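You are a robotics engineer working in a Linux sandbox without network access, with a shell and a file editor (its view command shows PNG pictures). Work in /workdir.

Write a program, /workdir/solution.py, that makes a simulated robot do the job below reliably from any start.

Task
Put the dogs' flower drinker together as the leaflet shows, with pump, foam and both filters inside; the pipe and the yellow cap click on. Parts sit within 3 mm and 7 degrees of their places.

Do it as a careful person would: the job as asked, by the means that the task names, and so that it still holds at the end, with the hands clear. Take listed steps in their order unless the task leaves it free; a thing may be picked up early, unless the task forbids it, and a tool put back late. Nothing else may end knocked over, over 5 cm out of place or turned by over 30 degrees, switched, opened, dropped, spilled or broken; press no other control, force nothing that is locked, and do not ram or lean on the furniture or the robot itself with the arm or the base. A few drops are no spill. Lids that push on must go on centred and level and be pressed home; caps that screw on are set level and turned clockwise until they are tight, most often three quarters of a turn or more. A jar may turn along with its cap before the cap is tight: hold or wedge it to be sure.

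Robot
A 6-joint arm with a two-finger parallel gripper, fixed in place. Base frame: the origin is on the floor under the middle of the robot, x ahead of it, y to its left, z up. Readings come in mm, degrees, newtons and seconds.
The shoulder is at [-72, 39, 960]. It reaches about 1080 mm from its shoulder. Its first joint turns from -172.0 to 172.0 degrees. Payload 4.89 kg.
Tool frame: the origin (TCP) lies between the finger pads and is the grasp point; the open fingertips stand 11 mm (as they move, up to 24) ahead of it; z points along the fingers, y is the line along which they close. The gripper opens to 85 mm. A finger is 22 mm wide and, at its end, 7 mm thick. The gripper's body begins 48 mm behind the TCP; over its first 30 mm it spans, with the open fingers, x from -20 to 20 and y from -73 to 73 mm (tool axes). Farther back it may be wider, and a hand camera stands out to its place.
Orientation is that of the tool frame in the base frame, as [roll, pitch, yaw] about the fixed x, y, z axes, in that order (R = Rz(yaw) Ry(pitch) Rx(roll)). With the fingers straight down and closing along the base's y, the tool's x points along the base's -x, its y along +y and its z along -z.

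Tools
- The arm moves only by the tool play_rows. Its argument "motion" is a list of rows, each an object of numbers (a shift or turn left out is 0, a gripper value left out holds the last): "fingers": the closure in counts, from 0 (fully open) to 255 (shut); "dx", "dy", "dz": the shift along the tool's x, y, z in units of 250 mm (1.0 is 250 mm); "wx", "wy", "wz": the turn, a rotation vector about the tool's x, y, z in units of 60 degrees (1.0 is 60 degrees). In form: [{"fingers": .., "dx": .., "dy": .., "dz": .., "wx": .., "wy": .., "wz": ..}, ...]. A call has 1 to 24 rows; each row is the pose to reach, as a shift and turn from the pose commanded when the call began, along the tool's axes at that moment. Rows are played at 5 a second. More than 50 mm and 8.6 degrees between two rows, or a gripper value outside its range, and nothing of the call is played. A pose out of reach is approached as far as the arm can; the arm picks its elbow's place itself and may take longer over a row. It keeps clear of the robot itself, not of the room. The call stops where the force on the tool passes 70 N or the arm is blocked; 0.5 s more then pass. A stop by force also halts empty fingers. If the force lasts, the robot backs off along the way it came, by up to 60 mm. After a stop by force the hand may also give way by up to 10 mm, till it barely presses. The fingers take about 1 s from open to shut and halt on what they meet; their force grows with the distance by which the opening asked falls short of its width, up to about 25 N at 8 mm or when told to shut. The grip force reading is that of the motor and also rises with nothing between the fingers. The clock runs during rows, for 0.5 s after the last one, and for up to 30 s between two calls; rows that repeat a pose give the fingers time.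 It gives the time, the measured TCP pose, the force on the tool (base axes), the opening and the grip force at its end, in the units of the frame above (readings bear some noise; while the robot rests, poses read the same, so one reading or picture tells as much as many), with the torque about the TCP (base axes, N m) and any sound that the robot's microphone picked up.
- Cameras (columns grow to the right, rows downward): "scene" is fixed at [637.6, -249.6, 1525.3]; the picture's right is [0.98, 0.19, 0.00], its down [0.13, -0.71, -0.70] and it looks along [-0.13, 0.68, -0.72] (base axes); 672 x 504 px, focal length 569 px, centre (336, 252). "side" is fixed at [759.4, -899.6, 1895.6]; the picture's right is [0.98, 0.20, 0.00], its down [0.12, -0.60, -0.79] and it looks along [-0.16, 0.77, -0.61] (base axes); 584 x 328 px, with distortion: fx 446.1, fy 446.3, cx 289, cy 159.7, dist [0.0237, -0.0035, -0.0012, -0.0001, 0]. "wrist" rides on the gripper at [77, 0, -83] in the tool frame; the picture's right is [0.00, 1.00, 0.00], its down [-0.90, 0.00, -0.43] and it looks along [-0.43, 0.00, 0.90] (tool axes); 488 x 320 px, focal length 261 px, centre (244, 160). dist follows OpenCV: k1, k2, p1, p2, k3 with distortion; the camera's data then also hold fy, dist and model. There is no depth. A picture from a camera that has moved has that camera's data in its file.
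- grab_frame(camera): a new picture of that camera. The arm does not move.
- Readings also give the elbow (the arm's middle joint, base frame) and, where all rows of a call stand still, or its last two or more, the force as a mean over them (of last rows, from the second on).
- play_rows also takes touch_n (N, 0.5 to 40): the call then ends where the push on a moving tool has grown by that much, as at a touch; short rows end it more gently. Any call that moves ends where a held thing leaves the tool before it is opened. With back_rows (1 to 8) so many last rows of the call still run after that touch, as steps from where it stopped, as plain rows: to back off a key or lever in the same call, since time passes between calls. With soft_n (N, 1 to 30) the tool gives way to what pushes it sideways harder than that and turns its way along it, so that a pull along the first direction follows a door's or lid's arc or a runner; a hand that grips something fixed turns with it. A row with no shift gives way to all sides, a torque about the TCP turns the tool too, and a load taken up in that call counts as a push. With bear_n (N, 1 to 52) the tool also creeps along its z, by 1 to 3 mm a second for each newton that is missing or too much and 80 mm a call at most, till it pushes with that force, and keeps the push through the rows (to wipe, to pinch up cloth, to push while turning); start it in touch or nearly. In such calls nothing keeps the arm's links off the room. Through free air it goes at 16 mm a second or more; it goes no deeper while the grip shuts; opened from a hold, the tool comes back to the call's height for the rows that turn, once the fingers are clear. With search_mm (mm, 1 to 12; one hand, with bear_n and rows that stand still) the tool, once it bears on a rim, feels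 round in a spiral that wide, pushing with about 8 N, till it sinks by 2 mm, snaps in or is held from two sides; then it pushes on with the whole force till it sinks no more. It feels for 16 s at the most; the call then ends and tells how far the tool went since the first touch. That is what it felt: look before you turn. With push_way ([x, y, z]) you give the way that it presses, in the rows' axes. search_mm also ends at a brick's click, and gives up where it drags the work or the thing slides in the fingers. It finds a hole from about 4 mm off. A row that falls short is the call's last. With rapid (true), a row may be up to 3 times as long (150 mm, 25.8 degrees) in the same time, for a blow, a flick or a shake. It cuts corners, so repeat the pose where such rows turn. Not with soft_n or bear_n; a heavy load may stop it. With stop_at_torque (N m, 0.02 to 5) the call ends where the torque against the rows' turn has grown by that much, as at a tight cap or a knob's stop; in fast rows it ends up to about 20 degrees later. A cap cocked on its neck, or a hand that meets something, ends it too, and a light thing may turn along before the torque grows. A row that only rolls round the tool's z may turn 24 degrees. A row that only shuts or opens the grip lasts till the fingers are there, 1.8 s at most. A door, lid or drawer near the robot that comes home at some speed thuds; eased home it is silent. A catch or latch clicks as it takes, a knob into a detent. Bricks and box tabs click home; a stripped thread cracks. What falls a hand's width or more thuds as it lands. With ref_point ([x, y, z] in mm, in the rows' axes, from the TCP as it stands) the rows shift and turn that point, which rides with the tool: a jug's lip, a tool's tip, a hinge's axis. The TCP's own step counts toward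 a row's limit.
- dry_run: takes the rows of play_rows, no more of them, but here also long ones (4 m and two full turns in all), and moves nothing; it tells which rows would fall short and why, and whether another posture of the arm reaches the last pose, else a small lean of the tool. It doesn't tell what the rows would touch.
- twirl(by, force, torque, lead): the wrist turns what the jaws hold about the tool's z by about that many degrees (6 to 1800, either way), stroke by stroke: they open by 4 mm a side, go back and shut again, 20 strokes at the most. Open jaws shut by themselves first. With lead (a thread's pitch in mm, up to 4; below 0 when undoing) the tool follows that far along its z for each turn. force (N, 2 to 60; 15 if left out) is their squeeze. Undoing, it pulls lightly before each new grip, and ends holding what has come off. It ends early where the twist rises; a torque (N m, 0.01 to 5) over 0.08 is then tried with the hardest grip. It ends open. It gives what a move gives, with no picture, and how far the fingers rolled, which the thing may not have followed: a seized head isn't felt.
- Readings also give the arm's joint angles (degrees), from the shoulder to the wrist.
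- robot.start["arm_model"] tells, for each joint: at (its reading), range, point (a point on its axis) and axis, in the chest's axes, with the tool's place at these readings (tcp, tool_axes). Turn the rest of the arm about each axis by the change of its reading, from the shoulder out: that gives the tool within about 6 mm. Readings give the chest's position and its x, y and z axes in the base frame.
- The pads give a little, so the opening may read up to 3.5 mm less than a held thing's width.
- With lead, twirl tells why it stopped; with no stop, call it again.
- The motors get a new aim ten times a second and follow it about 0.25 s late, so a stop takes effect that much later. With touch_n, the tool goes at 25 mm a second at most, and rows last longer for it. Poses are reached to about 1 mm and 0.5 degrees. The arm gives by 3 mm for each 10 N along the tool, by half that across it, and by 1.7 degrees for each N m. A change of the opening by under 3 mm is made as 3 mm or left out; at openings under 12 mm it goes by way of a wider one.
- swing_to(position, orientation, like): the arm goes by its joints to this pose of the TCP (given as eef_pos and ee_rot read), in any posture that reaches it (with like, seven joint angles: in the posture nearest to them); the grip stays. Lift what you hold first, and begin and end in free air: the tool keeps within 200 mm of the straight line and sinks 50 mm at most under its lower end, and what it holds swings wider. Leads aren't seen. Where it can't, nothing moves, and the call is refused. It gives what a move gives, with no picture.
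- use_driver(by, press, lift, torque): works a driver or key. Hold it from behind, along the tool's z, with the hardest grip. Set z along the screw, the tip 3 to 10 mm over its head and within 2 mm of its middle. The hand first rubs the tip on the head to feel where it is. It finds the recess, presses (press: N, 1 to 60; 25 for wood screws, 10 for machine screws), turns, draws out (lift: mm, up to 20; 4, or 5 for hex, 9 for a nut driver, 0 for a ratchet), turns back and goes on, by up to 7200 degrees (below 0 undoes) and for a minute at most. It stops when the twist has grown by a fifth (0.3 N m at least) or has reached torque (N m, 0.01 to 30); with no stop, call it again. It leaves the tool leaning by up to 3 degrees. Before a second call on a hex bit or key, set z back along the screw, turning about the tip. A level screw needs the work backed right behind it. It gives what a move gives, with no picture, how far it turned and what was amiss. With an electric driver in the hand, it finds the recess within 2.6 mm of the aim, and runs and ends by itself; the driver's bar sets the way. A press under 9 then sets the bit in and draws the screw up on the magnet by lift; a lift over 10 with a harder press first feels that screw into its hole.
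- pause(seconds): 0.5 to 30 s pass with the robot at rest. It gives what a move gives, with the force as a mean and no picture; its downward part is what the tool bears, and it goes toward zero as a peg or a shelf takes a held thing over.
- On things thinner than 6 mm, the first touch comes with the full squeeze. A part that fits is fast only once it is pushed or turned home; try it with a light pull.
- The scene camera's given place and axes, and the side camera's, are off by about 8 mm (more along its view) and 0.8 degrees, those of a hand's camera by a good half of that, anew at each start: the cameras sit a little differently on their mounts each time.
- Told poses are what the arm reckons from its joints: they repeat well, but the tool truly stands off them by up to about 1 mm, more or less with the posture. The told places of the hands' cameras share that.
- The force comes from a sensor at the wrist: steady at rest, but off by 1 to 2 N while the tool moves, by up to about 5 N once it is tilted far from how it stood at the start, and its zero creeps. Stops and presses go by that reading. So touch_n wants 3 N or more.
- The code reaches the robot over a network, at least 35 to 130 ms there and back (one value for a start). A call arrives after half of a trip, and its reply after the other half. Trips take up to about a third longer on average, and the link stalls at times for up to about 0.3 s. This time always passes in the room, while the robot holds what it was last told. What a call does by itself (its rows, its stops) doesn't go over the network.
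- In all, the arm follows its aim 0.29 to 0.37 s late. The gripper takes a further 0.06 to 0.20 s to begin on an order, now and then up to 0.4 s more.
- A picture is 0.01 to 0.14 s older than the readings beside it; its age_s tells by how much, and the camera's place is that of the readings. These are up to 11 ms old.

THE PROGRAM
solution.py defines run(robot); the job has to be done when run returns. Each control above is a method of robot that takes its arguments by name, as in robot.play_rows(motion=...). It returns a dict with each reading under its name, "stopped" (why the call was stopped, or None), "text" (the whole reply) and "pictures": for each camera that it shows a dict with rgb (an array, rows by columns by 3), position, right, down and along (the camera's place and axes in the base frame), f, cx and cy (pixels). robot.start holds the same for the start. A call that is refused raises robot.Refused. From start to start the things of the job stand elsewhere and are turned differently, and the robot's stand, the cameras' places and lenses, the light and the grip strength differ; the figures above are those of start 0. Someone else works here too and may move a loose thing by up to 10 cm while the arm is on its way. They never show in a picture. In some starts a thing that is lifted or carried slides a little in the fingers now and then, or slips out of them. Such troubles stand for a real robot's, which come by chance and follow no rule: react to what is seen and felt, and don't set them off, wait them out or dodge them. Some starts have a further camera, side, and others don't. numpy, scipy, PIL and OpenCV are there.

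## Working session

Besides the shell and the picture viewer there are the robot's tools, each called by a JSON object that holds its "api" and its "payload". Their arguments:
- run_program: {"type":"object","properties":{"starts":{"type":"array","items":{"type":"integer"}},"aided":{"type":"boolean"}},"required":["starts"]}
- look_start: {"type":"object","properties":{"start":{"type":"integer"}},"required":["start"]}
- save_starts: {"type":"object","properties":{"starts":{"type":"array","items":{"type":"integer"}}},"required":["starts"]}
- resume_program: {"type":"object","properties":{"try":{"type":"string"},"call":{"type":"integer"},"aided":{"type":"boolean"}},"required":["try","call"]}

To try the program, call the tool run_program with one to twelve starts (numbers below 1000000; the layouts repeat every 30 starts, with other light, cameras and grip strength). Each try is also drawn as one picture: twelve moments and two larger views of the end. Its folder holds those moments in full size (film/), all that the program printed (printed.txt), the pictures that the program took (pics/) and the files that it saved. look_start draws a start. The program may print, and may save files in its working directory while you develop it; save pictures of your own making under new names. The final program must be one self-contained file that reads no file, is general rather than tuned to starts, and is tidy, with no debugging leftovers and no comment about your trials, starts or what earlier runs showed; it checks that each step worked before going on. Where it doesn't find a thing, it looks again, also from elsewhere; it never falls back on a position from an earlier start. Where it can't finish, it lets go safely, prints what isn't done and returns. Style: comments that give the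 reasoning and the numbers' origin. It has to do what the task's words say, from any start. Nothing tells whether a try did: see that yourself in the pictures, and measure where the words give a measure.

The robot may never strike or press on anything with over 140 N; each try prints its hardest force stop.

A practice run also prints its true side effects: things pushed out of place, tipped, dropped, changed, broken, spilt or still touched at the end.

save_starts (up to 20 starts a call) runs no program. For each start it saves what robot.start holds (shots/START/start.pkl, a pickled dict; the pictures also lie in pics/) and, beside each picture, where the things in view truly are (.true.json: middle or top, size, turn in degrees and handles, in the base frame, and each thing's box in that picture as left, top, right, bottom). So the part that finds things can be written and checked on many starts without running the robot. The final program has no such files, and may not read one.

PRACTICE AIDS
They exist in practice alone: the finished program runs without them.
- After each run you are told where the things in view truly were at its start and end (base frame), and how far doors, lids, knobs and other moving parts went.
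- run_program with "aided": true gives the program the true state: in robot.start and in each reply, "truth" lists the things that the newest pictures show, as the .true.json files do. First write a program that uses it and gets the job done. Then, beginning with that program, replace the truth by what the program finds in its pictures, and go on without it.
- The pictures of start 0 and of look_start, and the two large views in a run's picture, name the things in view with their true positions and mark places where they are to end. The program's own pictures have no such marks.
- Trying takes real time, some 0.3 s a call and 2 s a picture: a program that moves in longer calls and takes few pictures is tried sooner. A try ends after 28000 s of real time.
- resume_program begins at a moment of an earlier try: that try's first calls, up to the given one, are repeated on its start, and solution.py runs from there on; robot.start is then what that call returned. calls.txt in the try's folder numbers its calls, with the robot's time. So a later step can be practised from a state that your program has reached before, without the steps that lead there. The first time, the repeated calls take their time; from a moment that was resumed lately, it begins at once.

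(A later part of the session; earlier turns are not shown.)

{"api": "run_program", "payload": {"starts": [4020,4021,4022,4023,4024,4025,4026,4027,4028,4029]}}

```text
start 4020: the program ran to its end; ended at 403 s after 210 calls; force stops 0; side effects: none; picture: runs/044_start4020/film.png
truly, at the start (base frame, mm): drinker basin middle [589.0, 459.0, 771.0], turned 49.0 degrees; drinker pump middle [213.0, 604.0, 764.0], turned -78.0 degrees; filter foam middle [410.0, 597.0, 759.0], turned 98.0 degrees; filter pan middle [335.0, 728.0, 760.0], turned 51.0 degrees; charcoal filter middle [668.0, 311.0, 751.0], turned -145.0 degrees; charcoal filter middle [671.0, 217.0, 751.0], turned -52.0 degrees; drinking deck middle [822.0, 307.0, 755.0], turned -52.0 degrees; daisy ring middle [745.0, 192.0, 751.0], turned -146.0 degrees; riser pipe middle [478.0, 673.0, 755.0], turned -46.0 degrees; spout cap middle [708.0, 139.0, 752.0], turned -75.0 degrees
truly, at the end (base frame, mm): drinker basin middle [589.0, 459.0, 771.0], turned 49.0 degrees; drinker pump middle [584.0, 453.0, 768.0], turned 49.0 degrees; filter foam middle [551.0, 415.0, 763.0], turned 50.0 degrees; filter pan middle [589.0, 459.0, 810.0], turned 49.0 degrees; charcoal filter middle [557.0, 421.0, 806.0], turned -131.0 degrees; charcoal filter middle [622.0, 496.0, 806.0], turned 49.0 degrees; drinking deck middle [589.0, 458.0, 825.0], turned 49.0 degrees; daisy ring middle [589.0, 458.0, 843.0], turned -131.0 degrees; riser pipe middle [589.0, 459.0, 818.0], turned -106.0 degrees; spout cap middle [589.0, 459.0, 859.0], turned -43.0 degrees; drinker leaflet middle [678.0, 719.0, 873.0], turned -44.0 degrees; drinker parts tray middle [763.0, 261.0, 746.0], turned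 -52.0 degrees; drinker parts tray middle [328.0, 652.0, 748.0], turned -44.0 degrees
The drinker is put together.

start 4021: the program ran to its end; ended at 392 s after 203 calls; force stops 0; side effects: none; picture: runs/044_start4021/film.png
truly, at the start (base frame, mm): drinker basin middle [647.0, 409.0, 771.0], turned -95.0 degrees; drinker pump middle [294.0, 528.0, 764.0], turned 51.0 degrees; filter foam middle [354.0, 522.0, 759.0], turned -35.0 degrees; filter pan middle [406.0, 662.0, 760.0], turned -98.0 degrees; charcoal filter middle [709.0, 225.0, 751.0], turned 144.0 degrees; charcoal filter middle [774.0, 171.0, 751.0], turned -169.0 degrees; drinking deck middle [876.0, 239.0, 755.0], turned -46.0 degrees; daisy ring middle [841.0, 102.0, 751.0], turned -46.0 degrees; riser pipe middle [452.0, 490.0, 753.0], turned 46.0 degrees; spout cap middle [723.0, 119.0, 752.0], turned -109.0 degrees
truly, at the end (base frame, mm): drinker basin middle [647.0, 409.0, 771.0], turned -95.0 degrees; drinker pump middle [647.0, 417.0, 768.0], turned -94.0 degrees; filter foam middle [652.0, 467.0, 763.0], turned -94.0 degrees; filter pan middle [647.0, 409.0, 810.0], turned -95.0 degrees; charcoal filter middle [643.0, 360.0, 806.0], turned -95.0 degrees; charcoal filter middle [652.0, 459.0, 806.0], turned -95.0 degrees; drinking deck middle [648.0, 409.0, 825.0], turned -95.0 degrees; daisy ring middle [648.0, 409.0, 843.0], turned -51.0 degrees; riser pipe middle [647.0, 409.0, 818.0], turned -159.0 degrees; spout cap middle [647.0, 409.0, 859.0], turned -76.0 degrees; drinker leaflet middle [831.0, 600.0, 873.0], turned -41.0 degrees; drinker parts tray middle [821.0, 187.0, 746.0], turned -46.0 degrees; drinker parts tray middle [394.0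, 605.0, 748.0], turned -35.0 degrees
The drinker is put together.

start 4022: the program ran to its end; ended at 362 s after 199 calls; force stops 0; side effects: none; picture: runs/044_start4022/film.png
truly, at the start (base frame, mm): drinker basin middle [629.0, 411.0, 771.0], turned -60.0 degrees; drinker pump middle [319.0, 566.0, 764.0], turned 135.0 degrees; filter foam middle [379.0, 507.0, 759.0], turned 33.0 degrees; filter pan middle [471.0, 662.0, 760.0], turned -42.0 degrees; charcoal filter middle [724.0, 253.0, 751.0], turned -24.0 degrees; charcoal filter middle [757.0, 178.0, 751.0], turned 50.0 degrees; drinking deck middle [893.0, 262.0, 755.0], turned -48.0 degrees; daisy ring middle [854.0, 126.0, 751.0], turned -48.0 degrees; riser pipe middle [442.0, 469.0, 753.0], turned -151.0 degrees; spout cap middle [677.0, 205.0, 752.0], turned -166.0 degrees; drinker parts tray middle [430.0, 618.0, 748.0], turned -42.0 degrees
truly, at the end (base frame, mm): drinker basin middle [629.0, 411.0, 771.0], turned -60.0 degrees; drinker pump middle [626.0, 418.0, 768.0], turned -60.0 degrees; filter foam middle [601.0, 461.0, 763.0], turned 120.0 degrees; filter pan middle [630.0, 411.0, 810.0], turned -60.0 degrees; charcoal filter middle [655.0, 368.0, 806.0], turned 120.0 degrees; charcoal filter middle [606.0, 455.0, 806.0], turned 120.0 degrees; drinking deck middle [630.0, 411.0, 825.0], turned -61.0 degrees; daisy ring middle [630.0, 410.0, 843.0], turned -15.0 degrees; riser pipe middle [630.0, 411.0, 818.0], turned -172.0 degrees; spout cap middle [630.0, 411.0, 859.0], turned -157.0 degrees; drinker leaflet middle [811.0, 714.0, 873.0], turned -34.0 degrees; drinker parts tray middle [837.0, 212.0, 746.0], turned -48.0 degrees; drinker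 parts tray middle [430.0, 618.0, 748.0], turned -42.0 degrees
The drinker is put together.

start 4023: the program ran to its end; ended at 423 s after 211 calls; force stops 0; side effects: none; picture: runs/044_start4023/film.png
truly, at the start (base frame, mm): drinker basin middle [555.0, 416.0, 771.0], turned -138.0 degrees; drinker pump middle [248.0, 602.0, 764.0], turned -171.0 degrees; filter foam middle [312.0, 466.0, 759.0], turned -99.0 degrees; filter pan middle [385.0, 626.0, 760.0], turned -45.0 degrees; charcoal filter middle [712.0, 177.0, 751.0], turned -136.0 degrees; charcoal filter middle [628.0, 137.0, 751.0], turned 51.0 degrees; drinking deck middle [796.0, 240.0, 755.0], turned -53.0 degrees; daisy ring middle [745.0, 108.0, 751.0], turned -53.0 degrees; riser pipe middle [393.0, 455.0, 753.0], turned -129.0 degrees; spout cap middle [660.0, 241.0, 752.0], turned -16.0 degrees; drinker parts tray middle [736.0, 195.0, 746.0], turned -53.0 degrees
truly, at the end (base frame, mm): drinker basin middle [555.0, 416.0, 771.0], turned -138.0 degrees; drinker pump middle [560.0, 421.0, 768.0], turned -137.0 degrees; filter foam middle [597.0, 455.0, 763.0], turned -138.0 degrees; filter pan middle [555.0, 416.0, 810.0], turned -137.0 degrees; charcoal filter middle [592.0, 449.0, 806.0], turned -138.0 degrees; charcoal filter middle [518.0, 382.0, 806.0], turned 42.0 degrees; drinking deck middle [555.0, 416.0, 825.0], turned 43.0 degrees; daisy ring middle [555.0, 416.0, 843.0], turned -48.0 degrees; riser pipe middle [555.0, 416.0, 818.0], turned -160.0 degrees; spout cap middle [555.0, 416.0, 859.0], turned 6.0 degrees; drinker leaflet middle [674.0, 685.0, 873.0], turned -45.0 degrees; drinker parts tray middle [342.0, 585.0, 748.0], turned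 -45.0 degrees; drinker parts tray middle [736.0, 195.0, 746.0], turned -53.0 degrees
The drinker is put together.

start 4024: the program ran to its end; ended at 428 s after 210 calls; force stops 0; side effects: none; picture: runs/044_start4024/film.png
truly, at the start (base frame, mm): drinker basin middle [731.0, 441.0, 771.0], turned -25.0 degrees; drinker pump middle [400.0, 567.0, 764.0], turned -45.0 degrees; filter foam middle [470.0, 513.0, 759.0], turned 47.0 degrees; filter pan middle [562.0, 661.0, 760.0], turned -45.0 degrees; charcoal filter middle [818.0, 265.0, 751.0], turned -142.0 degrees; charcoal filter middle [877.0, 178.0, 751.0], turned 128.0 degrees; drinking deck middle [969.0, 290.0, 755.0], turned -37.0 degrees; daisy ring middle [957.0, 149.0, 751.0], turned -37.0 degrees; riser pipe middle [514.0, 583.0, 753.0], turned 134.0 degrees; spout cap middle [859.0, 117.0, 752.0], turned 73.0 degrees
truly, at the end (base frame, mm): drinker basin middle [731.0, 441.0, 771.0], turned -25.0 degrees; drinker pump middle [725.0, 444.0, 768.0], turned -25.0 degrees; filter foam middle [680.0, 465.0, 763.0], turned -25.0 degrees; filter pan middle [732.0, 440.0, 810.0], turned -25.0 degrees; charcoal filter middle [776.0, 419.0, 806.0], turned 155.0 degrees; charcoal filter middle [686.0, 462.0, 806.0], turned 153.0 degrees; drinking deck middle [732.0, 440.0, 825.0], turned -25.0 degrees; daisy ring middle [732.0, 441.0, 843.0], turned -26.0 degrees; riser pipe middle [732.0, 440.0, 818.0], turned -164.0 degrees; spout cap middle [732.0, 440.0, 859.0], turned 75.0 degrees; drinker leaflet middle [921.0, 674.0, 873.0], turned -38.0 degrees; drinker parts tray middle [924.0, 229.0, 746.0], turned -37.0 degrees; drinker parts tray middle [520.0,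 619.0, 748.0], turned -45.0 degrees
The drinker is put together.

start 4025: the program ran to its end; ended at 410 s after 205 calls; force stops 0; side effects: none; picture: runs/044_start4025/film.png
truly, at the start (base frame, mm): drinker basin middle [552.0, 394.0, 771.0], turned 96.0 degrees; drinker pump middle [285.0, 604.0, 764.0], turned 38.0 degrees; filter foam middle [320.0, 558.0, 759.0], turned 117.0 degrees; filter pan middle [380.0, 689.0, 760.0], turned 150.0 degrees; charcoal filter middle [630.0, 230.0, 751.0], turned -73.0 degrees; charcoal filter middle [689.0, 181.0, 751.0], turned -175.0 degrees; drinking deck middle [797.0, 255.0, 755.0], turned -45.0 degrees; daisy ring middle [754.0, 121.0, 751.0], turned -114.0 degrees; riser pipe middle [376.0, 505.0, 753.0], turned 177.0 degrees; spout cap middle [677.0, 83.0, 752.0], turned 96.0 degrees; drinker parts tray middle [744.0, 201.0, 746.0], turned -45.0 degrees
truly, at the end (base frame, mm): drinker basin middle [552.0, 394.0, 771.0], turned 96.0 degrees; drinker pump middle [553.0, 386.0, 768.0], turned 96.0 degrees; filter foam middle [558.0, 337.0, 763.0], turned 96.0 degrees; filter pan middle [553.0, 393.0, 810.0], turned 96.0 degrees; charcoal filter middle [558.0, 343.0, 806.0], turned -84.0 degrees; charcoal filter middle [548.0, 443.0, 806.0], turned -84.0 degrees; drinking deck middle [553.0, 394.0, 825.0], turned -85.0 degrees; daisy ring middle [553.0, 394.0, 843.0], turned -83.0 degrees; riser pipe middle [553.0, 394.0, 818.0], turned -119.0 degrees; spout cap middle [553.0, 394.0, 859.0], turned 98.0 degrees; drinker leaflet middle [783.0, 595.0, 873.0], turned -41.0 degrees; drinker parts tray middle [744.0, 201.0, 746.0], turned -45.0 degrees; drinker parts tray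 middle [351.0, 612.0, 748.0], turned -48.0 degrees
The drinker is put together.

start 4026: the program ran to its end; ended at 408 s after 218 calls; force stops 0; side effects: none; picture: runs/044_start4026/film.png
truly, at the start (base frame, mm): drinker basin middle [613.0, 483.0, 771.0], turned -37.0 degrees; drinker pump middle [285.0, 622.0, 764.0], turned 67.0 degrees; filter foam middle [358.0, 540.0, 759.0], turned 50.0 degrees; filter pan middle [457.0, 680.0, 760.0], turned 122.0 degrees; charcoal filter middle [641.0, 270.0, 751.0], turned -80.0 degrees; charcoal filter middle [705.0, 219.0, 751.0], turned -53.0 degrees; drinking deck middle [858.0, 307.0, 755.0], turned -53.0 degrees; daisy ring middle [744.0, 143.0, 751.0], turned -115.0 degrees; riser pipe middle [416.0, 569.0, 753.0], turned 126.0 degrees; spout cap middle [743.0, 304.0, 752.0], turned -123.0 degrees; drinker parts tray middle [414.0, 654.0, 748.0], turned -45.0 degrees; teal t-shirt middle [203.0, 905.0, 786.0], its own corners (two of the hem, then the upper outer ends) [[243.0, 805.0, 742.0], [233.0, 841.0, 741.0], [300.0, 865.0, 770.0], [289.0, 855.0, 744.0]], the middle of its top edge [177.0, 962.0, 819.0], 13% lying open
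truly, at the end (base frame, mm): drinker basin middle [613.0, 483.0, 771.0], turned -37.0 degrees; drinker pump middle [606.0, 487.0, 768.0], turned -37.0 degrees; filter foam middle [567.0, 517.0, 763.0], turned -37.0 degrees; filter pan middle [613.0, 482.0, 810.0], turned 143.0 degrees; charcoal filter middle [573.0, 511.0, 806.0], turned 143.0 degrees; charcoal filter middle [653.0, 452.0, 806.0], turned -37.0 degrees; drinking deck middle [613.0, 482.0, 825.0], turned -38.0 degrees; daisy ring middle [613.0, 482.0, 843.0], turned -81.0 degrees; riser pipe middle [613.0, 482.0, 818.0], turned -164.0 degrees; spout cap middle [613.0, 482.0, 859.0], turned -104.0 degrees; drinker leaflet middle [847.0, 648.0, 873.0], turned -43.0 degrees; drinker parts tray middle [414.0, 654.0, 748.0], turned -45.0 degrees; drinker parts tray middle [799.0, 261.0, 746.0], turned -53.0 degrees
Trying again: the daisy does not sit right.
The drinker is put together.

start 4027: the program ran to its end; ended at 446 s after 228 calls; force stops 0; side effects: none; picture: runs/044_start4027/film.png
truly, at the start (base frame, mm): drinker basin middle [572.0, 410.0, 771.0], turned 17.0 degrees; drinker pump middle [245.0, 572.0, 764.0], turned -128.0 degrees; filter foam middle [313.0, 432.0, 759.0], turned -27.0 degrees; filter pan middle [385.0, 626.0, 760.0], turned -45.0 degrees; charcoal filter middle [649.0, 227.0, 751.0], turned 41.0 degrees; charcoal filter middle [642.0, 147.0, 751.0], turned -45.0 degrees; drinking deck middle [782.0, 254.0, 755.0], turned -45.0 degrees; daisy ring middle [750.0, 116.0, 751.0], turned -45.0 degrees; riser pipe middle [392.0, 492.0, 753.0], turned -10.0 degrees; spout cap middle [667.0, 91.0, 752.0], turned -136.0 degrees; drinker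 parts tray middle [729.0, 201.0, 746.0], turned -45.0 degrees
truly, at the end (base frame, mm): drinker basin middle [572.0, 410.0, 771.0], turned 17.0 degrees; drinker pump middle [565.0, 407.0, 768.0], turned 18.0 degrees; filter foam middle [517.0, 392.0, 763.0], turned 17.0 degrees; filter pan middle [571.0, 410.0, 810.0], turned 17.0 degrees; charcoal filter middle [619.0, 425.0, 806.0], turned 17.0 degrees; charcoal filter middle [524.0, 396.0, 806.0], turned 17.0 degrees; drinking deck middle [571.0, 410.0, 825.0], turned 19.0 degrees; daisy ring middle [572.0, 410.0, 843.0], turned -28.0 degrees; riser pipe middle [572.0, 410.0, 818.0], turned -139.0 degrees; spout cap middle [572.0, 410.0, 859.0], turned -110.0 degrees; drinker leaflet middle [703.0, 658.0, 873.0], turned -52.0 degrees; drinker parts tray middle [729.0, 201.0, 746.0], turned -45.0 degrees; drinker parts tray middle [343.0, 583.0, 748.0], turned -45.0 degrees
The drinker is put together.

start 4028: the program ran to its end; ended at 433 s after 219 calls; force stops 0; side effects: none; picture: runs/044_start4028/film.png
truly, at the start (base frame, mm): drinker basin middle [567.0, 489.0, 771.0], turned -170.0 degrees; drinker pump middle [295.0, 683.0, 764.0], turned 85.0 degrees; filter foam middle [316.0, 596.0, 759.0], turned 46.0 degrees; filter pan middle [410.0, 778.0, 760.0], turned 145.0 degrees; charcoal filter middle [703.0, 303.0, 751.0], turned 169.0 degrees; charcoal filter middle [663.0, 227.0, 751.0], turned 64.0 degrees; drinking deck middle [824.0, 350.0, 755.0], turned -43.0 degrees; daisy ring middle [787.0, 212.0, 751.0], turned -26.0 degrees; riser pipe middle [429.0, 583.0, 753.0], turned -141.0 degrees; spout cap middle [637.0, 333.0, 752.0], turned -131.0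 degrees; drinker parts tray middle [772.0, 296.0, 746.0], turned -43.0 degrees
truly, at the end (base frame, mm): drinker basin middle [567.0, 489.0, 771.0], turned -170.0 degrees; drinker pump middle [575.0, 490.0, 768.0], turned -170.0 degrees; filter foam middle [623.0, 498.0, 763.0], turned 9.0 degrees; filter pan middle [567.0, 489.0, 810.0], turned -170.0 degrees; charcoal filter middle [617.0, 498.0, 806.0], turned -170.0 degrees; charcoal filter middle [517.0, 481.0, 806.0], turned 10.0 degrees; drinking deck middle [567.0, 489.0, 825.0], turned 10.0 degrees; daisy ring middle [567.0, 489.0, 843.0], turned 10.0 degrees; riser pipe middle [567.0, 489.0, 818.0], turned -162.0 degrees; spout cap middle [567.0, 489.0, 859.0], turned -66.0 degrees; drinker leaflet middle [799.0, 725.0, 873.0], turned -49.0 degrees; drinker parts tray middle [772.0, 296.0, 746.0], turned -43.0 degrees; drinker parts tray middle [379.0, 708.0, 748.0], turned -34.0 degrees
The drinker is put together.

start 4029: the program ran to its end; ended at 502 s after 235 calls; force stops 0; side effects: none; picture: runs/044_start4029/film.png
truly, at the start (base frame, mm): drinker basin middle [567.0, 423.0, 771.0], turned -171.0 degrees; drinker pump middle [259.0, 584.0, 764.0], turned -25.0 degrees; filter foam middle [330.0, 494.0, 759.0], turned 137.0 degrees; filter pan middle [368.0, 629.0, 760.0], turned -39.0 degrees; charcoal filter middle [618.0, 193.0, 751.0], turned -50.0 degrees; charcoal filter middle [711.0, 189.0, 751.0], turned -158.0 degrees; drinking deck middle [813.0, 232.0, 755.0], turned -50.0 degrees; daisy ring middle [652.0, 128.0, 751.0], turned 142.0 degrees; riser pipe middle [371.0, 441.0, 753.0], turned 54.0 degrees; spout cap middle [747.0, 86.0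, 752.0], turned -66.0 degrees; drinker parts tray middle [330.0, 582.0, 748.0], turned -39.0 degrees; teal t-shirt middle [132.0, 835.0, 786.0], its own corners (two of the hem, then the upper outer ends) [[172.0, 734.0, 742.0], [162.0, 770.0, 741.0], [229.0, 794.0, 770.0], [219.0, 784.0, 744.0]], the middle of its top edge [106.0, 891.0, 819.0], 13% lying open
truly, at the end (base frame, mm): drinker basin middle [567.0, 423.0, 771.0], turned -171.0 degrees; drinker pump middle [575.0, 424.0, 768.0], turned -171.0 degrees; filter foam middle [624.0, 432.0, 763.0], turned 9.0 degrees; filter pan middle [567.0, 422.0, 810.0], turned 9.0 degrees; charcoal filter middle [518.0, 414.0, 806.0], turned 9.0 degrees; charcoal filter middle [617.0, 430.0, 806.0], turned -171.0 degrees; drinking deck middle [567.0, 422.0, 825.0], turned 8.0 degrees; daisy ring middle [567.0, 422.0, 843.0], turned 145.0 degrees; riser pipe middle [567.0, 422.0, 818.0], turned 172.0 degrees; spout cap middle [567.0, 422.0, 859.0], turned -36.0 degrees; drinker leaflet middle [736.0, 600.0, 873.0], turned -45.0 degrees; drinker parts tray middle [330.0, 582.0, 748.0], turned -39.0 degrees; drinker parts tray middle [755.0, 184.0, 746.0], turned -50.0 degrees
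Trying again: the daisy does not sit right.
The drinker is put together.
```

```bash
cd /workdir && md5sum solution.py && wc -l solution.py && cat dev/measure.py
```

```text
046b39082f19a91afdf416f055afca1a  solution.py
1764 solution.py
"""stdin lines: start: then x y z yaw for basin, pump, foam, pan, filter, filter, deck, daisy, pipe, cap (';' between)"""
import sys,numpy as np
wrap=lambda a,p:(a+p/2)%p-p/2
W=[('pump',-8,768,360),('foam',-57.7,763,180),('pan',0,810,180),('filter',50.2,806,180),('filter',50.2,806,180),('deck',0,825,180),('daisy',0,843,45),('pipe',0,818,0),('cap',0,859,0)]
for l in sys.stdin:
    if ':' not in l: continue
    n,r=l.split(':'); v=np.array([[float(a) for a in p.split()] for p in r.split(';')]); b=v[0]; y=np.radians(b[3])
    R=np.array([[np.cos(y),np.sin(y),0],[-np.sin(y),np.cos(y),0],[0,0,1]]); out=[]; sides=0
    for (name,x,z,per),t in zip(W,v[1:]):
        p=R@(t[:3]-(b[0],b[1],0))
        if name=='filter': x*=np.sign(p[0]); sides+=np.sign(p[0])
        out.append((np.linalg.norm(p-(x,0,z)),abs(wrap(t[3]-b[3],per)) if per else 0,name))
    d=max(out); a=max(out,key=lambda o:o[1])
    print(n,'OK ' if d[0]<=3 and a[1]<=7 and sides==0 and len(out)==9 else 'BAD','worst %.1f mm (%s), %.0f deg (%s)'%(d[0],d[2],a[1],a[2]))
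```

{"api": "run_program", "payload": {"starts": [4030,4031,4032,4033,4034,4035,4036,4037,4038,4039]}}

```text
start 4030: the program ran to its end; ended at 452 s after 212 calls; force stops 0; side effects: none; picture: runs/045_start4030/film.png
truly, at the start (base frame, mm): drinker basin middle [561.0, 425.0, 771.0], turned 29.0 degrees; drinker pump middle [332.0, 526.0, 764.0], turned -32.0 degrees; filter foam middle [315.0, 608.0, 759.0], turned -128.0 degrees; filter pan middle [405.0, 665.0, 760.0], turned -37.0 degrees; charcoal filter middle [680.0, 225.0, 751.0], turned -179.0 degrees; charcoal filter middle [759.0, 190.0, 751.0], turned -70.0 degrees; drinking deck middle [838.0, 268.0, 755.0], turned -49.0 degrees; daisy ring middle [798.0, 133.0, 751.0], turned -49.0 degrees; riser pipe middle [367.0, 578.0, 753.0], turned 154.0 degrees; spout cap middle [754.0, 352.0, 752.0], turned 87.0 degrees; drinker parts tray middle [369.0, 617.0, 748.0], turned -37.0 degrees
truly, at the end (base frame, mm): drinker basin middle [561.0, 425.0, 771.0], turned 29.0 degrees; drinker pump middle [554.0, 422.0, 768.0], turned 29.0 degrees; filter foam middle [511.0, 397.0, 763.0], turned -151.0 degrees; filter pan middle [561.0, 426.0, 810.0], turned -151.0 degrees; charcoal filter middle [518.0, 401.0, 806.0], turned -151.0 degrees; charcoal filter middle [605.0, 450.0, 806.0], turned 29.0 degrees; drinking deck middle [562.0, 426.0, 825.0], turned 28.0 degrees; daisy ring middle [562.0, 425.0, 843.0], turned -18.0 degrees; riser pipe middle [561.0, 425.0, 818.0], turned -160.0 degrees; spout cap middle [561.0, 425.0, 859.0], turned -178.0 degrees; drinker leaflet middle [798.0, 632.0, 873.0], turned -51.0 degrees; drinker parts tray middle [369.0, 617.0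, 748.0], turned -37.0 degrees; drinker parts tray middle [782.0, 219.0, 746.0], turned -49.0 degrees
The drinker is put together.

start 4031: the program ran to its end; ended at 365 s after 198 calls; force stops 0; side effects: none; picture: runs/045_start4031/film.png
truly, at the start (base frame, mm): drinker basin middle [648.0, 383.0, 771.0], turned -121.0 degrees; drinker pump middle [351.0, 532.0, 764.0], turned -177.0 degrees; filter foam middle [409.0, 485.0, 759.0], turned 167.0 degrees; filter pan middle [466.0, 597.0, 760.0], turned -36.0 degrees; charcoal filter middle [730.0, 212.0, 751.0], turned 83.0 degrees; charcoal filter middle [745.0, 121.0, 751.0], turned -52.0 degrees; drinking deck middle [896.0, 211.0, 755.0], turned -52.0 degrees; daisy ring middle [849.0, 78.0, 751.0], turned -52.0 degrees; riser pipe middle [510.0, 457.0, 753.0], turned 63.0 degrees; spout cap middle [801.0, 142.0, 752.0], turned 76.0 degrees
truly, at the end (base frame, mm): drinker basin middle [648.0, 383.0, 771.0], turned -121.0 degrees; drinker pump middle [652.0, 390.0, 768.0], turned -121.0 degrees; filter foam middle [677.0, 432.0, 763.0], turned -120.0 degrees; filter pan middle [648.0, 383.0, 810.0], turned -121.0 degrees; charcoal filter middle [622.0, 339.0, 806.0], turned 59.0 degrees; charcoal filter middle [673.0, 426.0, 806.0], turned 59.0 degrees; drinking deck middle [647.0, 382.0, 825.0], turned 59.0 degrees; daisy ring middle [648.0, 383.0, 843.0], turned -33.0 degrees; riser pipe middle [648.0, 383.0, 818.0], turned -174.0 degrees; spout cap middle [648.0, 383.0, 859.0], turned 102.0 degrees; drinker leaflet middle [787.0, 663.0, 873.0], turned -40.0 degrees; drinker parts tray middle [431.0, 549.0, 748.0], turned -36.0 degrees; drinker parts tray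 middle [838.0, 165.0, 746.0], turned -52.0 degrees
The drinker is put together.

start 4032: the program ran to its end; ended at 492 s after 251 calls; force stops 0; side effects: none; picture: runs/045_start4032/film.png
truly, at the start (base frame, mm): drinker basin middle [694.0, 468.0, 771.0], turned 136.0 degrees; drinker pump middle [323.0, 612.0, 764.0], turned -50.0 degrees; filter foam middle [349.0, 543.0, 759.0], turned -139.0 degrees; filter pan middle [513.0, 608.0, 760.0], turned -149.0 degrees; charcoal filter middle [762.0, 274.0, 751.0], turned -94.0 degrees; charcoal filter middle [805.0, 192.0, 751.0], turned 137.0 degrees; drinking deck middle [918.0, 272.0, 755.0], turned -50.0 degrees; daisy ring middle [875.0, 137.0, 751.0], turned -50.0 degrees; riser pipe middle [424.0, 457.0, 753.0], turned -164.0 degrees; spout cap middle [751.0, 147.0, 752.0], turned 98.0 degrees; teal t-shirt middle [238.0, 870.0, 786.0], its own corners (two of the hem, then the upper outer ends) [[278.0, 770.0, 742.0], [268.0, 806.0, 741.0], [335.0, 830.0, 770.0], [325.0, 820.0, 744.0]], the middle of its top edge [212.0, 927.0, 819.0], 13% lying open; drinker parts tray middle [442.0, 611.0, 748.0], turned -50.0 degrees
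truly, at the end (base frame, mm): drinker basin middle [694.0, 468.0, 771.0], turned 136.0 degrees; drinker pump middle [701.0, 463.0, 768.0], turned 136.0 degrees; filter foam middle [735.0, 429.0, 763.0], turned 136.0 degrees; filter pan middle [695.0, 468.0, 810.0], turned 136.0 degrees; charcoal filter middle [659.0, 503.0, 806.0], turned 136.0 degrees; charcoal filter middle [730.0, 433.0, 806.0], turned 136.0 degrees; drinking deck middle [696.0, 469.0, 825.0], turned -45.0 degrees; daisy ring middle [695.0, 469.0, 843.0], turned -44.0 degrees; riser pipe middle [695.0, 468.0, 818.0], turned -158.0 degrees; spout cap middle [695.0, 468.0, 859.0], turned 94.0 degrees; drinker leaflet middle [861.0, 646.0, 873.0], turned -43.0 degrees; drinker parts tray middle [442.0, 611.0, 748.0], turned -50.0 degrees; drinker parts tray middle [860.0, 224.0, 746.0], turned -50.0 degrees
Trying again: a move was stopped in row 3: the held thing left the tool; the commanded pose is now the measured one.
Trying again: a move was stopped in row 5: the held thing left the tool; the commanded pose is now the measured one.
The drinker is put together.

start 4033: the program ran to its end; ended at 494 s after 256 calls; force stops 0; side effects: none; picture: runs/045_start4033/film.png
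truly, at the start (base frame, mm): drinker basin middle [713.0, 460.0, 771.0], turned 36.0 degrees; drinker pump middle [355.0, 634.0, 764.0], turned -9.0 degrees; filter foam middle [441.0, 512.0, 759.0], turned -23.0 degrees; filter pan middle [498.0, 720.0, 760.0], turned 21.0 degrees; charcoal filter middle [857.0, 117.0, 751.0], turned -56.0 degrees; charcoal filter middle [786.0, 221.0, 751.0], turned -81.0 degrees; drinking deck middle [924.0, 318.0, 755.0], turned -43.0 degrees; daisy ring middle [896.0, 179.0, 751.0], turned -43.0 degrees; riser pipe middle [616.0, 623.0, 753.0], turned -155.0 degrees; spout cap middle [824.0, 278.0, 752.0], turned 10.0 degrees
truly, at the end (base frame, mm): drinker basin middle [713.0, 460.0, 771.0], turned 36.0 degrees; drinker pump middle [706.0, 455.0, 768.0], turned 36.0 degrees; filter foam middle [666.0, 426.0, 763.0], turned 36.0 degrees; filter pan middle [712.0, 460.0, 810.0], turned 36.0 degrees; charcoal filter middle [672.0, 431.0, 806.0], turned 36.0 degrees; charcoal filter middle [753.0, 490.0, 806.0], turned -144.0 degrees; drinking deck middle [712.0, 460.0, 825.0], turned 36.0 degrees; daisy ring middle [712.0, 460.0, 843.0], turned -54.0 degrees; riser pipe middle [713.0, 460.0, 818.0], turned -118.0 degrees; spout cap middle [713.0, 460.0, 859.0], turned 24.0 degrees; drinker parts tray middle [873.0, 264.0, 746.0], turned -43.0 degrees; drinker leaflet middle [896.0, 698.0, 873.0], turned -50.0 degrees; drinker parts tray middle [479.0, 663.0, 748.0], turned -52.0 degrees
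Trying again: the foam does not sit right.
Trying again: the foam does not sit right.
The drinker is put together.

start 4034: the program ran to its end; ended at 383 s after 204 calls; force stops 0; side effects: none; picture: runs/045_start4034/film.png
truly, at the start (base frame, mm): drinker basin middle [590.0, 353.0, 771.0], turned 44.0 degrees; drinker pump middle [355.0, 462.0, 764.0], turned 138.0 degrees; filter foam middle [288.0, 536.0, 759.0], turned 134.0 degrees; filter pan middle [423.0, 653.0, 760.0], turned -48.0 degrees; charcoal filter middle [651.0, 203.0, 751.0], turned -27.0 degrees; charcoal filter middle [697.0, 141.0, 751.0], turned -40.0 degrees; drinking deck middle [826.0, 262.0, 755.0], turned -40.0 degrees; daisy ring middle [808.0, 121.0, 751.0], turned -40.0 degrees; riser pipe middle [388.0, 517.0, 753.0], turned -17.0 degrees; spout cap middle [772.0, 74.0, 752.0], turned 178.0 degrees; drinker parts tray middle [779.0, 204.0, 746.0], turned -40.0 degrees
truly, at the end (base frame, mm): drinker basin middle [590.0, 353.0, 771.0], turned 44.0 degrees; drinker pump middle [585.0, 347.0, 768.0], turned 43.0 degrees; filter foam middle [549.0, 313.0, 763.0], turned 44.0 degrees; filter pan middle [590.0, 353.0, 810.0], turned -136.0 degrees; charcoal filter middle [626.0, 387.0, 806.0], turned 44.0 degrees; charcoal filter middle [554.0, 319.0, 806.0], turned 45.0 degrees; drinking deck middle [591.0, 353.0, 825.0], turned 44.0 degrees; daisy ring middle [590.0, 353.0, 843.0], turned -46.0 degrees; riser pipe middle [591.0, 352.0, 818.0], turned -128.0 degrees; spout cap middle [591.0, 352.0, 859.0], turned -158.0 degrees; drinker parts tray middle [779.0, 204.0, 746.0], turned -40.0 degrees; drinker leaflet middle [848.0, 585.0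, 873.0], turned -56.0 degrees; drinker parts tray middle [379.0, 613.0, 748.0], turned -48.0 degrees
Trying again: the pump has moved.
The drinker is put together.

start 4035: the program ran to its end; ended at 444 s after 226 calls; force stops 0; side effects: none; picture: runs/045_start4035/film.png
truly, at the start (base frame, mm): drinker basin middle [619.0, 526.0, 771.0], turned -75.0 degrees; drinker pump middle [251.0, 688.0, 764.0], turned -45.0 degrees; filter foam middle [293.0, 641.0, 759.0], turned -24.0 degrees; filter pan middle [421.0, 682.0, 760.0], turned 142.0 degrees; charcoal filter middle [665.0, 324.0, 751.0], turned -69.0 degrees; charcoal filter middle [736.0, 296.0, 751.0], turned -20.0 degrees; drinking deck middle [842.0, 364.0, 755.0], turned -46.0 degrees; daisy ring middle [807.0, 227.0, 751.0], turned -46.0 degrees; riser pipe middle [336.0, 600.0, 753.0], turned 10.0 degrees; spout cap middle [732.0, 196.0, 752.0], turned 123.0 degrees; drinker parts tray middle [788.0, 313.0, 746.0], turned -46.0 degrees
truly, at the end (base frame, mm): drinker basin middle [619.0, 526.0, 771.0], turned -75.0 degrees; drinker pump middle [617.0, 533.0, 768.0], turned -76.0 degrees; filter foam middle [605.0, 582.0, 763.0], turned -75.0 degrees; filter pan middle [620.0, 525.0, 810.0], turned 105.0 degrees; charcoal filter middle [607.0, 573.0, 806.0], turned -75.0 degrees; charcoal filter middle [632.0, 476.0, 806.0], turned 105.0 degrees; drinking deck middle [620.0, 525.0, 825.0], turned -76.0 degrees; daisy ring middle [619.0, 525.0, 843.0], turned -30.0 degrees; riser pipe middle [619.0, 525.0, 818.0], turned -111.0 degrees; spout cap middle [619.0, 525.0, 859.0], turned 149.0 degrees; drinker leaflet middle [789.0, 728.0, 873.0], turned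 -43.0 degrees; drinker parts tray middle [788.0, 313.0, 746.0], turned -46.0 degrees; drinker parts tray middle [370.0, 696.0, 748.0], turned -45.0 degrees
The drinker is put together.

start 4036: the program ran to its end; ended at 465 s after 231 calls; force stops 0; side effects: none; picture: runs/045_start4036/film.png
truly, at the start (base frame, mm): drinker basin middle [605.0, 431.0, 771.0], turned 18.0 degrees; drinker pump middle [279.0, 603.0, 764.0], turned 2.0 degrees; filter foam middle [376.0, 587.0, 759.0], turned 79.0 degrees; filter pan middle [420.0, 722.0, 760.0], turned -32.0 degrees; charcoal filter middle [716.0, 294.0, 751.0], turned -55.0 degrees; charcoal filter middle [730.0, 215.0, 751.0], turned -54.0 degrees; drinking deck middle [885.0, 299.0, 755.0], turned -54.0 degrees; daisy ring middle [832.0, 168.0, 751.0], turned -54.0 degrees; riser pipe middle [430.0, 516.0, 753.0], turned 49.0 degrees; spout cap middle [809.0, 249.0, 752.0], turned 31.0 degrees; drinker parts tray middle [825.0, 255.0, 746.0], turned -54.0 degrees
truly, at the end (base frame, mm): drinker basin middle [605.0, 431.0, 771.0], turned 18.0 degrees; drinker pump middle [597.0, 428.0, 768.0], turned 19.0 degrees; filter foam middle [550.0, 413.0, 763.0], turned 18.0 degrees; filter pan middle [605.0, 432.0, 810.0], turned 18.0 degrees; charcoal filter middle [557.0, 416.0, 806.0], turned 18.0 degrees; charcoal filter middle [653.0, 447.0, 806.0], turned 18.0 degrees; drinking deck middle [605.0, 432.0, 825.0], turned 17.0 degrees; daisy ring middle [605.0, 432.0, 843.0], turned -27.0 degrees; riser pipe middle [605.0, 431.0, 818.0], turned -123.0 degrees; spout cap middle [605.0, 431.0, 859.0], turned 44.0 degrees; drinker leaflet middle [859.0, 641.0, 873.0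], turned -45.0 degrees; drinker parts tray middle [825.0, 255.0, 746.0], turned -54.0 degrees; drinker parts tray middle [388.0, 671.0, 748.0], turned -32.0 degrees
Trying again: the daisy does not sit right.
The drinker is put together.

start 4037: the program ran to its end; ended at 483 s after 242 calls; force stops 0; side effects: none; picture: runs/045_start4037/film.png
truly, at the start (base frame, mm): drinker basin middle [673.0, 375.0, 771.0], turned -8.0 degrees; drinker pump middle [413.0, 596.0, 764.0], turned 36.0 degrees; filter foam middle [430.0, 486.0, 759.0], turned 13.0 degrees; filter pan middle [524.0, 629.0, 760.0], turned -47.0 degrees; charcoal filter middle [742.0, 175.0, 751.0], turned -41.0 degrees; charcoal filter middle [821.0, 155.0, 751.0], turned 32.0 degrees; drinking deck middle [928.0, 244.0, 755.0], turned -41.0 degrees; daisy ring middle [906.0, 105.0, 751.0], turned -41.0 degrees; riser pipe middle [596.0, 530.0, 752.0], turned 119.0 degrees; spout cap middle [858.0, 50.0, 752.0], turned -41.0 degrees; drinker parts tray middle [480.0, 588.0, 748.0], turned -47.0 degrees
truly, at the end (base frame, mm): drinker basin middle [673.0, 375.0, 771.0], turned -8.0 degrees; drinker pump middle [665.0, 376.0, 768.0], turned -8.0 degrees; filter foam middle [615.0, 384.0, 763.0], turned -8.0 degrees; filter pan middle [673.0, 375.0, 810.0], turned -8.0 degrees; charcoal filter middle [723.0, 368.0, 806.0], turned -8.0 degrees; charcoal filter middle [624.0, 383.0, 806.0], turned -10.0 degrees; drinking deck middle [673.0, 375.0, 825.0], turned -7.0 degrees; daisy ring middle [673.0, 375.0, 843.0], turned -55.0 degrees; riser pipe middle [673.0, 375.0, 818.0], turned -163.0 degrees; spout cap middle [673.0, 375.0, 859.0], turned -8.0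 degrees; drinker leaflet middle [904.0, 588.0, 873.0], turned -42.0 degrees; drinker parts tray middle [879.0, 188.0, 746.0], turned -41.0 degrees; drinker parts tray middle [480.0, 588.0, 748.0], turned -47.0 degrees
Trying again: a move was stopped in row 1: the held thing left the tool; the commanded pose is now the measured one.
The drinker is put together.

start 4038: the program ran to its end; ended at 500 s after 239 calls; force stops 0; side effects: none; picture: runs/045_start4038/film.png
truly, at the start (base frame, mm): drinker basin middle [729.0, 406.0, 771.0], turned 65.0 degrees; drinker pump middle [328.0, 550.0, 764.0], turned 129.0 degrees; filter foam middle [426.0, 506.0, 759.0], turned -41.0 degrees; filter pan middle [512.0, 629.0, 760.0], turned -41.0 degrees; charcoal filter middle [758.0, 182.0, 751.0], turned -43.0 degrees; charcoal filter middle [840.0, 190.0, 751.0], turned 40.0 degrees; drinking deck middle [947.0, 245.0, 755.0], turned -43.0 degrees; daisy ring middle [920.0, 106.0, 751.0], turned -43.0 degrees; riser pipe middle [421.0, 586.0, 753.0], turned -31.0 degrees; spout cap middle [778.0, 242.0, 752.0], turned -65.0 degrees; drinker parts tray middle [473.0, 584.0, 748.0], turned -41.0 degrees
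truly, at the end (base frame, mm): drinker basin middle [637.0, 407.0, 771.0], turned 60.0 degrees; drinker pump middle [634.0, 400.0, 768.0], turned 60.0 degrees; filter foam middle [608.0, 356.0, 763.0], turned -120.0 degrees; filter pan middle [638.0, 407.0, 810.0], turned -120.0 degrees; charcoal filter middle [613.0, 363.0, 806.0], turned 60.0 degrees; charcoal filter middle [663.0, 450.0, 806.0], turned 60.0 degrees; drinking deck middle [638.0, 408.0, 825.0], turned 64.0 degrees; daisy ring middle [638.0, 407.0, 843.0], turned -30.0 degrees; riser pipe middle [638.0, 407.0, 818.0], turned -171.0 degrees; spout cap middle [638.0, 407.0, 859.0], turned 7.0 degrees; drinker leaflet middle [832.0, 655.0, 873.0], turned -46.0 degrees; drinker parts tray middle [473.0, 584.0, 748.0], turned -41.0 degrees; drinker parts tray middle [896.0, 190.0, 746.0], turned -43.0 degrees
Looking again: the basin is not where it was.
Trying again: a move was stopped in row 5: the held thing left the tool; the commanded pose is now the measured one.
The drinker is put together.

start 4039: the program ran to its end; ended at 442 s after 235 calls; force stops 0; side effects: none; picture: runs/045_start4039/film.png
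truly, at the start (base frame, mm): drinker basin middle [530.0, 384.0, 771.0], turned -24.0 degrees; drinker pump middle [171.0, 531.0, 764.0], turned -44.0 degrees; filter foam middle [253.0, 444.0, 759.0], turned -134.0 degrees; filter pan middle [331.0, 584.0, 760.0], turned -44.0 degrees; charcoal filter middle [563.0, 162.0, 751.0], turned -53.0 degrees; charcoal filter middle [622.0, 109.0, 751.0], turned -107.0 degrees; drinking deck middle [760.0, 193.0, 755.0], turned -53.0 degrees; daisy ring middle [710.0, 60.0, 751.0], turned -53.0 degrees; riser pipe middle [355.0, 429.0, 753.0], turned -137.0 degrees; spout cap middle [652.0, 16.0, 752.0], turned -53.0 degrees; drinker parts tray middle [700.0, 147.0, 746.0], turned -53.0 degrees
truly, at the end (base frame, mm): drinker basin middle [530.0, 384.0, 771.0], turned -24.0 degrees; drinker pump middle [523.0, 388.0, 768.0], turned -24.0 degrees; filter foam middle [477.0, 407.0, 763.0], turned 156.0 degrees; filter pan middle [531.0, 384.0, 810.0], turned -24.0 degrees; charcoal filter middle [486.0, 404.0, 806.0], turned -24.0 degrees; charcoal filter middle [576.0, 364.0, 806.0], turned 156.0 degrees; drinking deck middle [530.0, 384.0, 825.0], turned -24.0 degrees; daisy ring middle [530.0, 385.0, 843.0], turned -27.0 degrees; riser pipe middle [530.0, 384.0, 818.0], turned -122.0 degrees; spout cap middle [530.0, 384.0, 859.0], turned -25.0 degrees; drinker leaflet middle [754.0, 554.0, 873.0], turned -40.0 degrees; drinker parts tray middle [700.0, 147.0, 746.0], turned -53.0 degrees; drinker parts tray middle [289.0, 541.0, 748.0], turned -44.0 degrees
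Trying again: a move was stopped in row 1: the held thing left the tool; the commanded pose is now the measured one.
The drinker is put together.
```

```bash
cd /workdir && python3 dev/measure.py <<'EOF'
4030: 561 425 771 29;554 422 768 29;511 397 763 -151;561 426 810 -151;518 401 806 -151;605 450 806 29;562 426 825 28;562 425 843 -18;561 425 818 -160;561 425 859 -178
4031: 648 383 771 -121;652 390 768 -121;677 432 763 -120;648 383 810 -121;622 339 806 59;673 426 806 59;647 382 825 59;648 383 843 -33;648 383 818 -174;648 383 859 102
4032: 694 468 771 136;701 463 768 136;735 429 763 136;695 468 810 136;659 503 806 136;730 433 806 136;696 469 825 -45;695 469 843 -44;695 468 818 -158;695 468 859 94
4033: 713 460 771 36;706 455 768 36;666 426 763 36;712 460 810 36;672 431 806 36;753 490 806 -144;712 460 825 36;712 460 843 -54;713 460 818 -118;713 460 859 24
4034: 590 353 771 44;585 347 768 43;549 313 763 44;590 353 810 -136;626 387 806 44;554 319 806 45;591 353 825 44;590 353 843 -46;591 352 818 -128;591 352 859 -158
4035: 619 526 771 -75;617 533 768 -76;605 582 763 -75;620 525 810 105;607 573 806 -75;632 476 806 105;620 525 825 -76;619 525 843 -30;619 525 818 -111;619 525 859 149
4036: 605 431 771 18;597 428 768 19;550 413 763 18;605 432 810 18;557 416 806 18;653 447 806 18;605 432 825 17;605 432 843 -27;605 431 818 -123;605 431 859 44
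4037: 673 375 771 -8;665 376 768 -8;615 384 763 -8;673 375 810 -8;723 368 806 -8;624 383 806 -10;673 375 825 -7;673 375 843 -55;673 375 818 -163;673 375 859 -8
4038: 637 407 771 60;634 400 768 60;608 356 763 -120;638 407 810 -120;613 363 806 60;663 450 806 60;638 408 825 64;638 407 843 -30;638 407 818 -171;638 407 859 7
4039: 530 384 771 -24;523 388 768 -24;477 407 763 156;531 384 810 -24;486 404 806 -24;576 364 806 156;530 384 825 -24;530 385 843 -27;530 384 818 -122;530 384 859 -25
EOF
for s in 4032 4033 4034 4037 4038 4039; do echo == $s; cat runs/045_start$s/printed.txt; grep -n -i -E "left the tool|thud|force" runs/045_start$s/calls.txt | cut -c1-220 | head; done; head -5 runs/045_start4032/calls.txt | cut -c1-250
```

```text
4030 OK  worst 1.4 mm (deck), 2 deg (daisy)
4031 OK  worst 1.4 mm (deck), 2 deg (daisy)
4032 OK  worst 2.2 mm (deck), 1 deg (deck)
4033 OK  worst 1.0 mm (pan), 0 deg (pump)
4034 OK  worst 1.4 mm (pipe), 1 deg (pump)
4035 OK  worst 1.8 mm (filter), 1 deg (pump)
4036 OK  worst 1.0 mm (deck), 1 deg (pump)
4037 OK  worst 1.3 mm (foam), 2 deg (filter)
4038 OK  worst 1.4 mm (deck), 4 deg (deck)
4039 OK  worst 1.9 mm (filter), 3 deg (daisy)
== 4032
Trying again: a move was stopped in row 3: the held thing left the tool; the commanded pose is now the measured one.
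Trying again: a move was stopped in row 5: the held thing left the tool; the commanded pose is now the measured one.
The drinker is put together.
== 4033
Trying again: the foam does not sit right.
Trying again: the foam does not sit right.
The drinker is put together.
== 4034
Trying again: the pump has moved.
The drinker is put together.
== 4037
Trying again: a move was stopped in row 1: the held thing left the tool; the commanded pose is now the measured one.
The drinker is put together.
== 4038
Looking again: the basin is not where it was.
Trying again: a move was stopped in row 5: the held thing left the tool; the commanded pose is now the measured one.
The drinker is put together.
== 4039
Trying again: a move was stopped in row 1: the held thing left the tool; the commanded pose is now the measured one.
The drinker is put together.
1 0.3 s grab_frame
2 9.7 s play_rows
3 9.8 s grab_frame
4 19.5 s play_rows
5 19.6 s grab_frame
```

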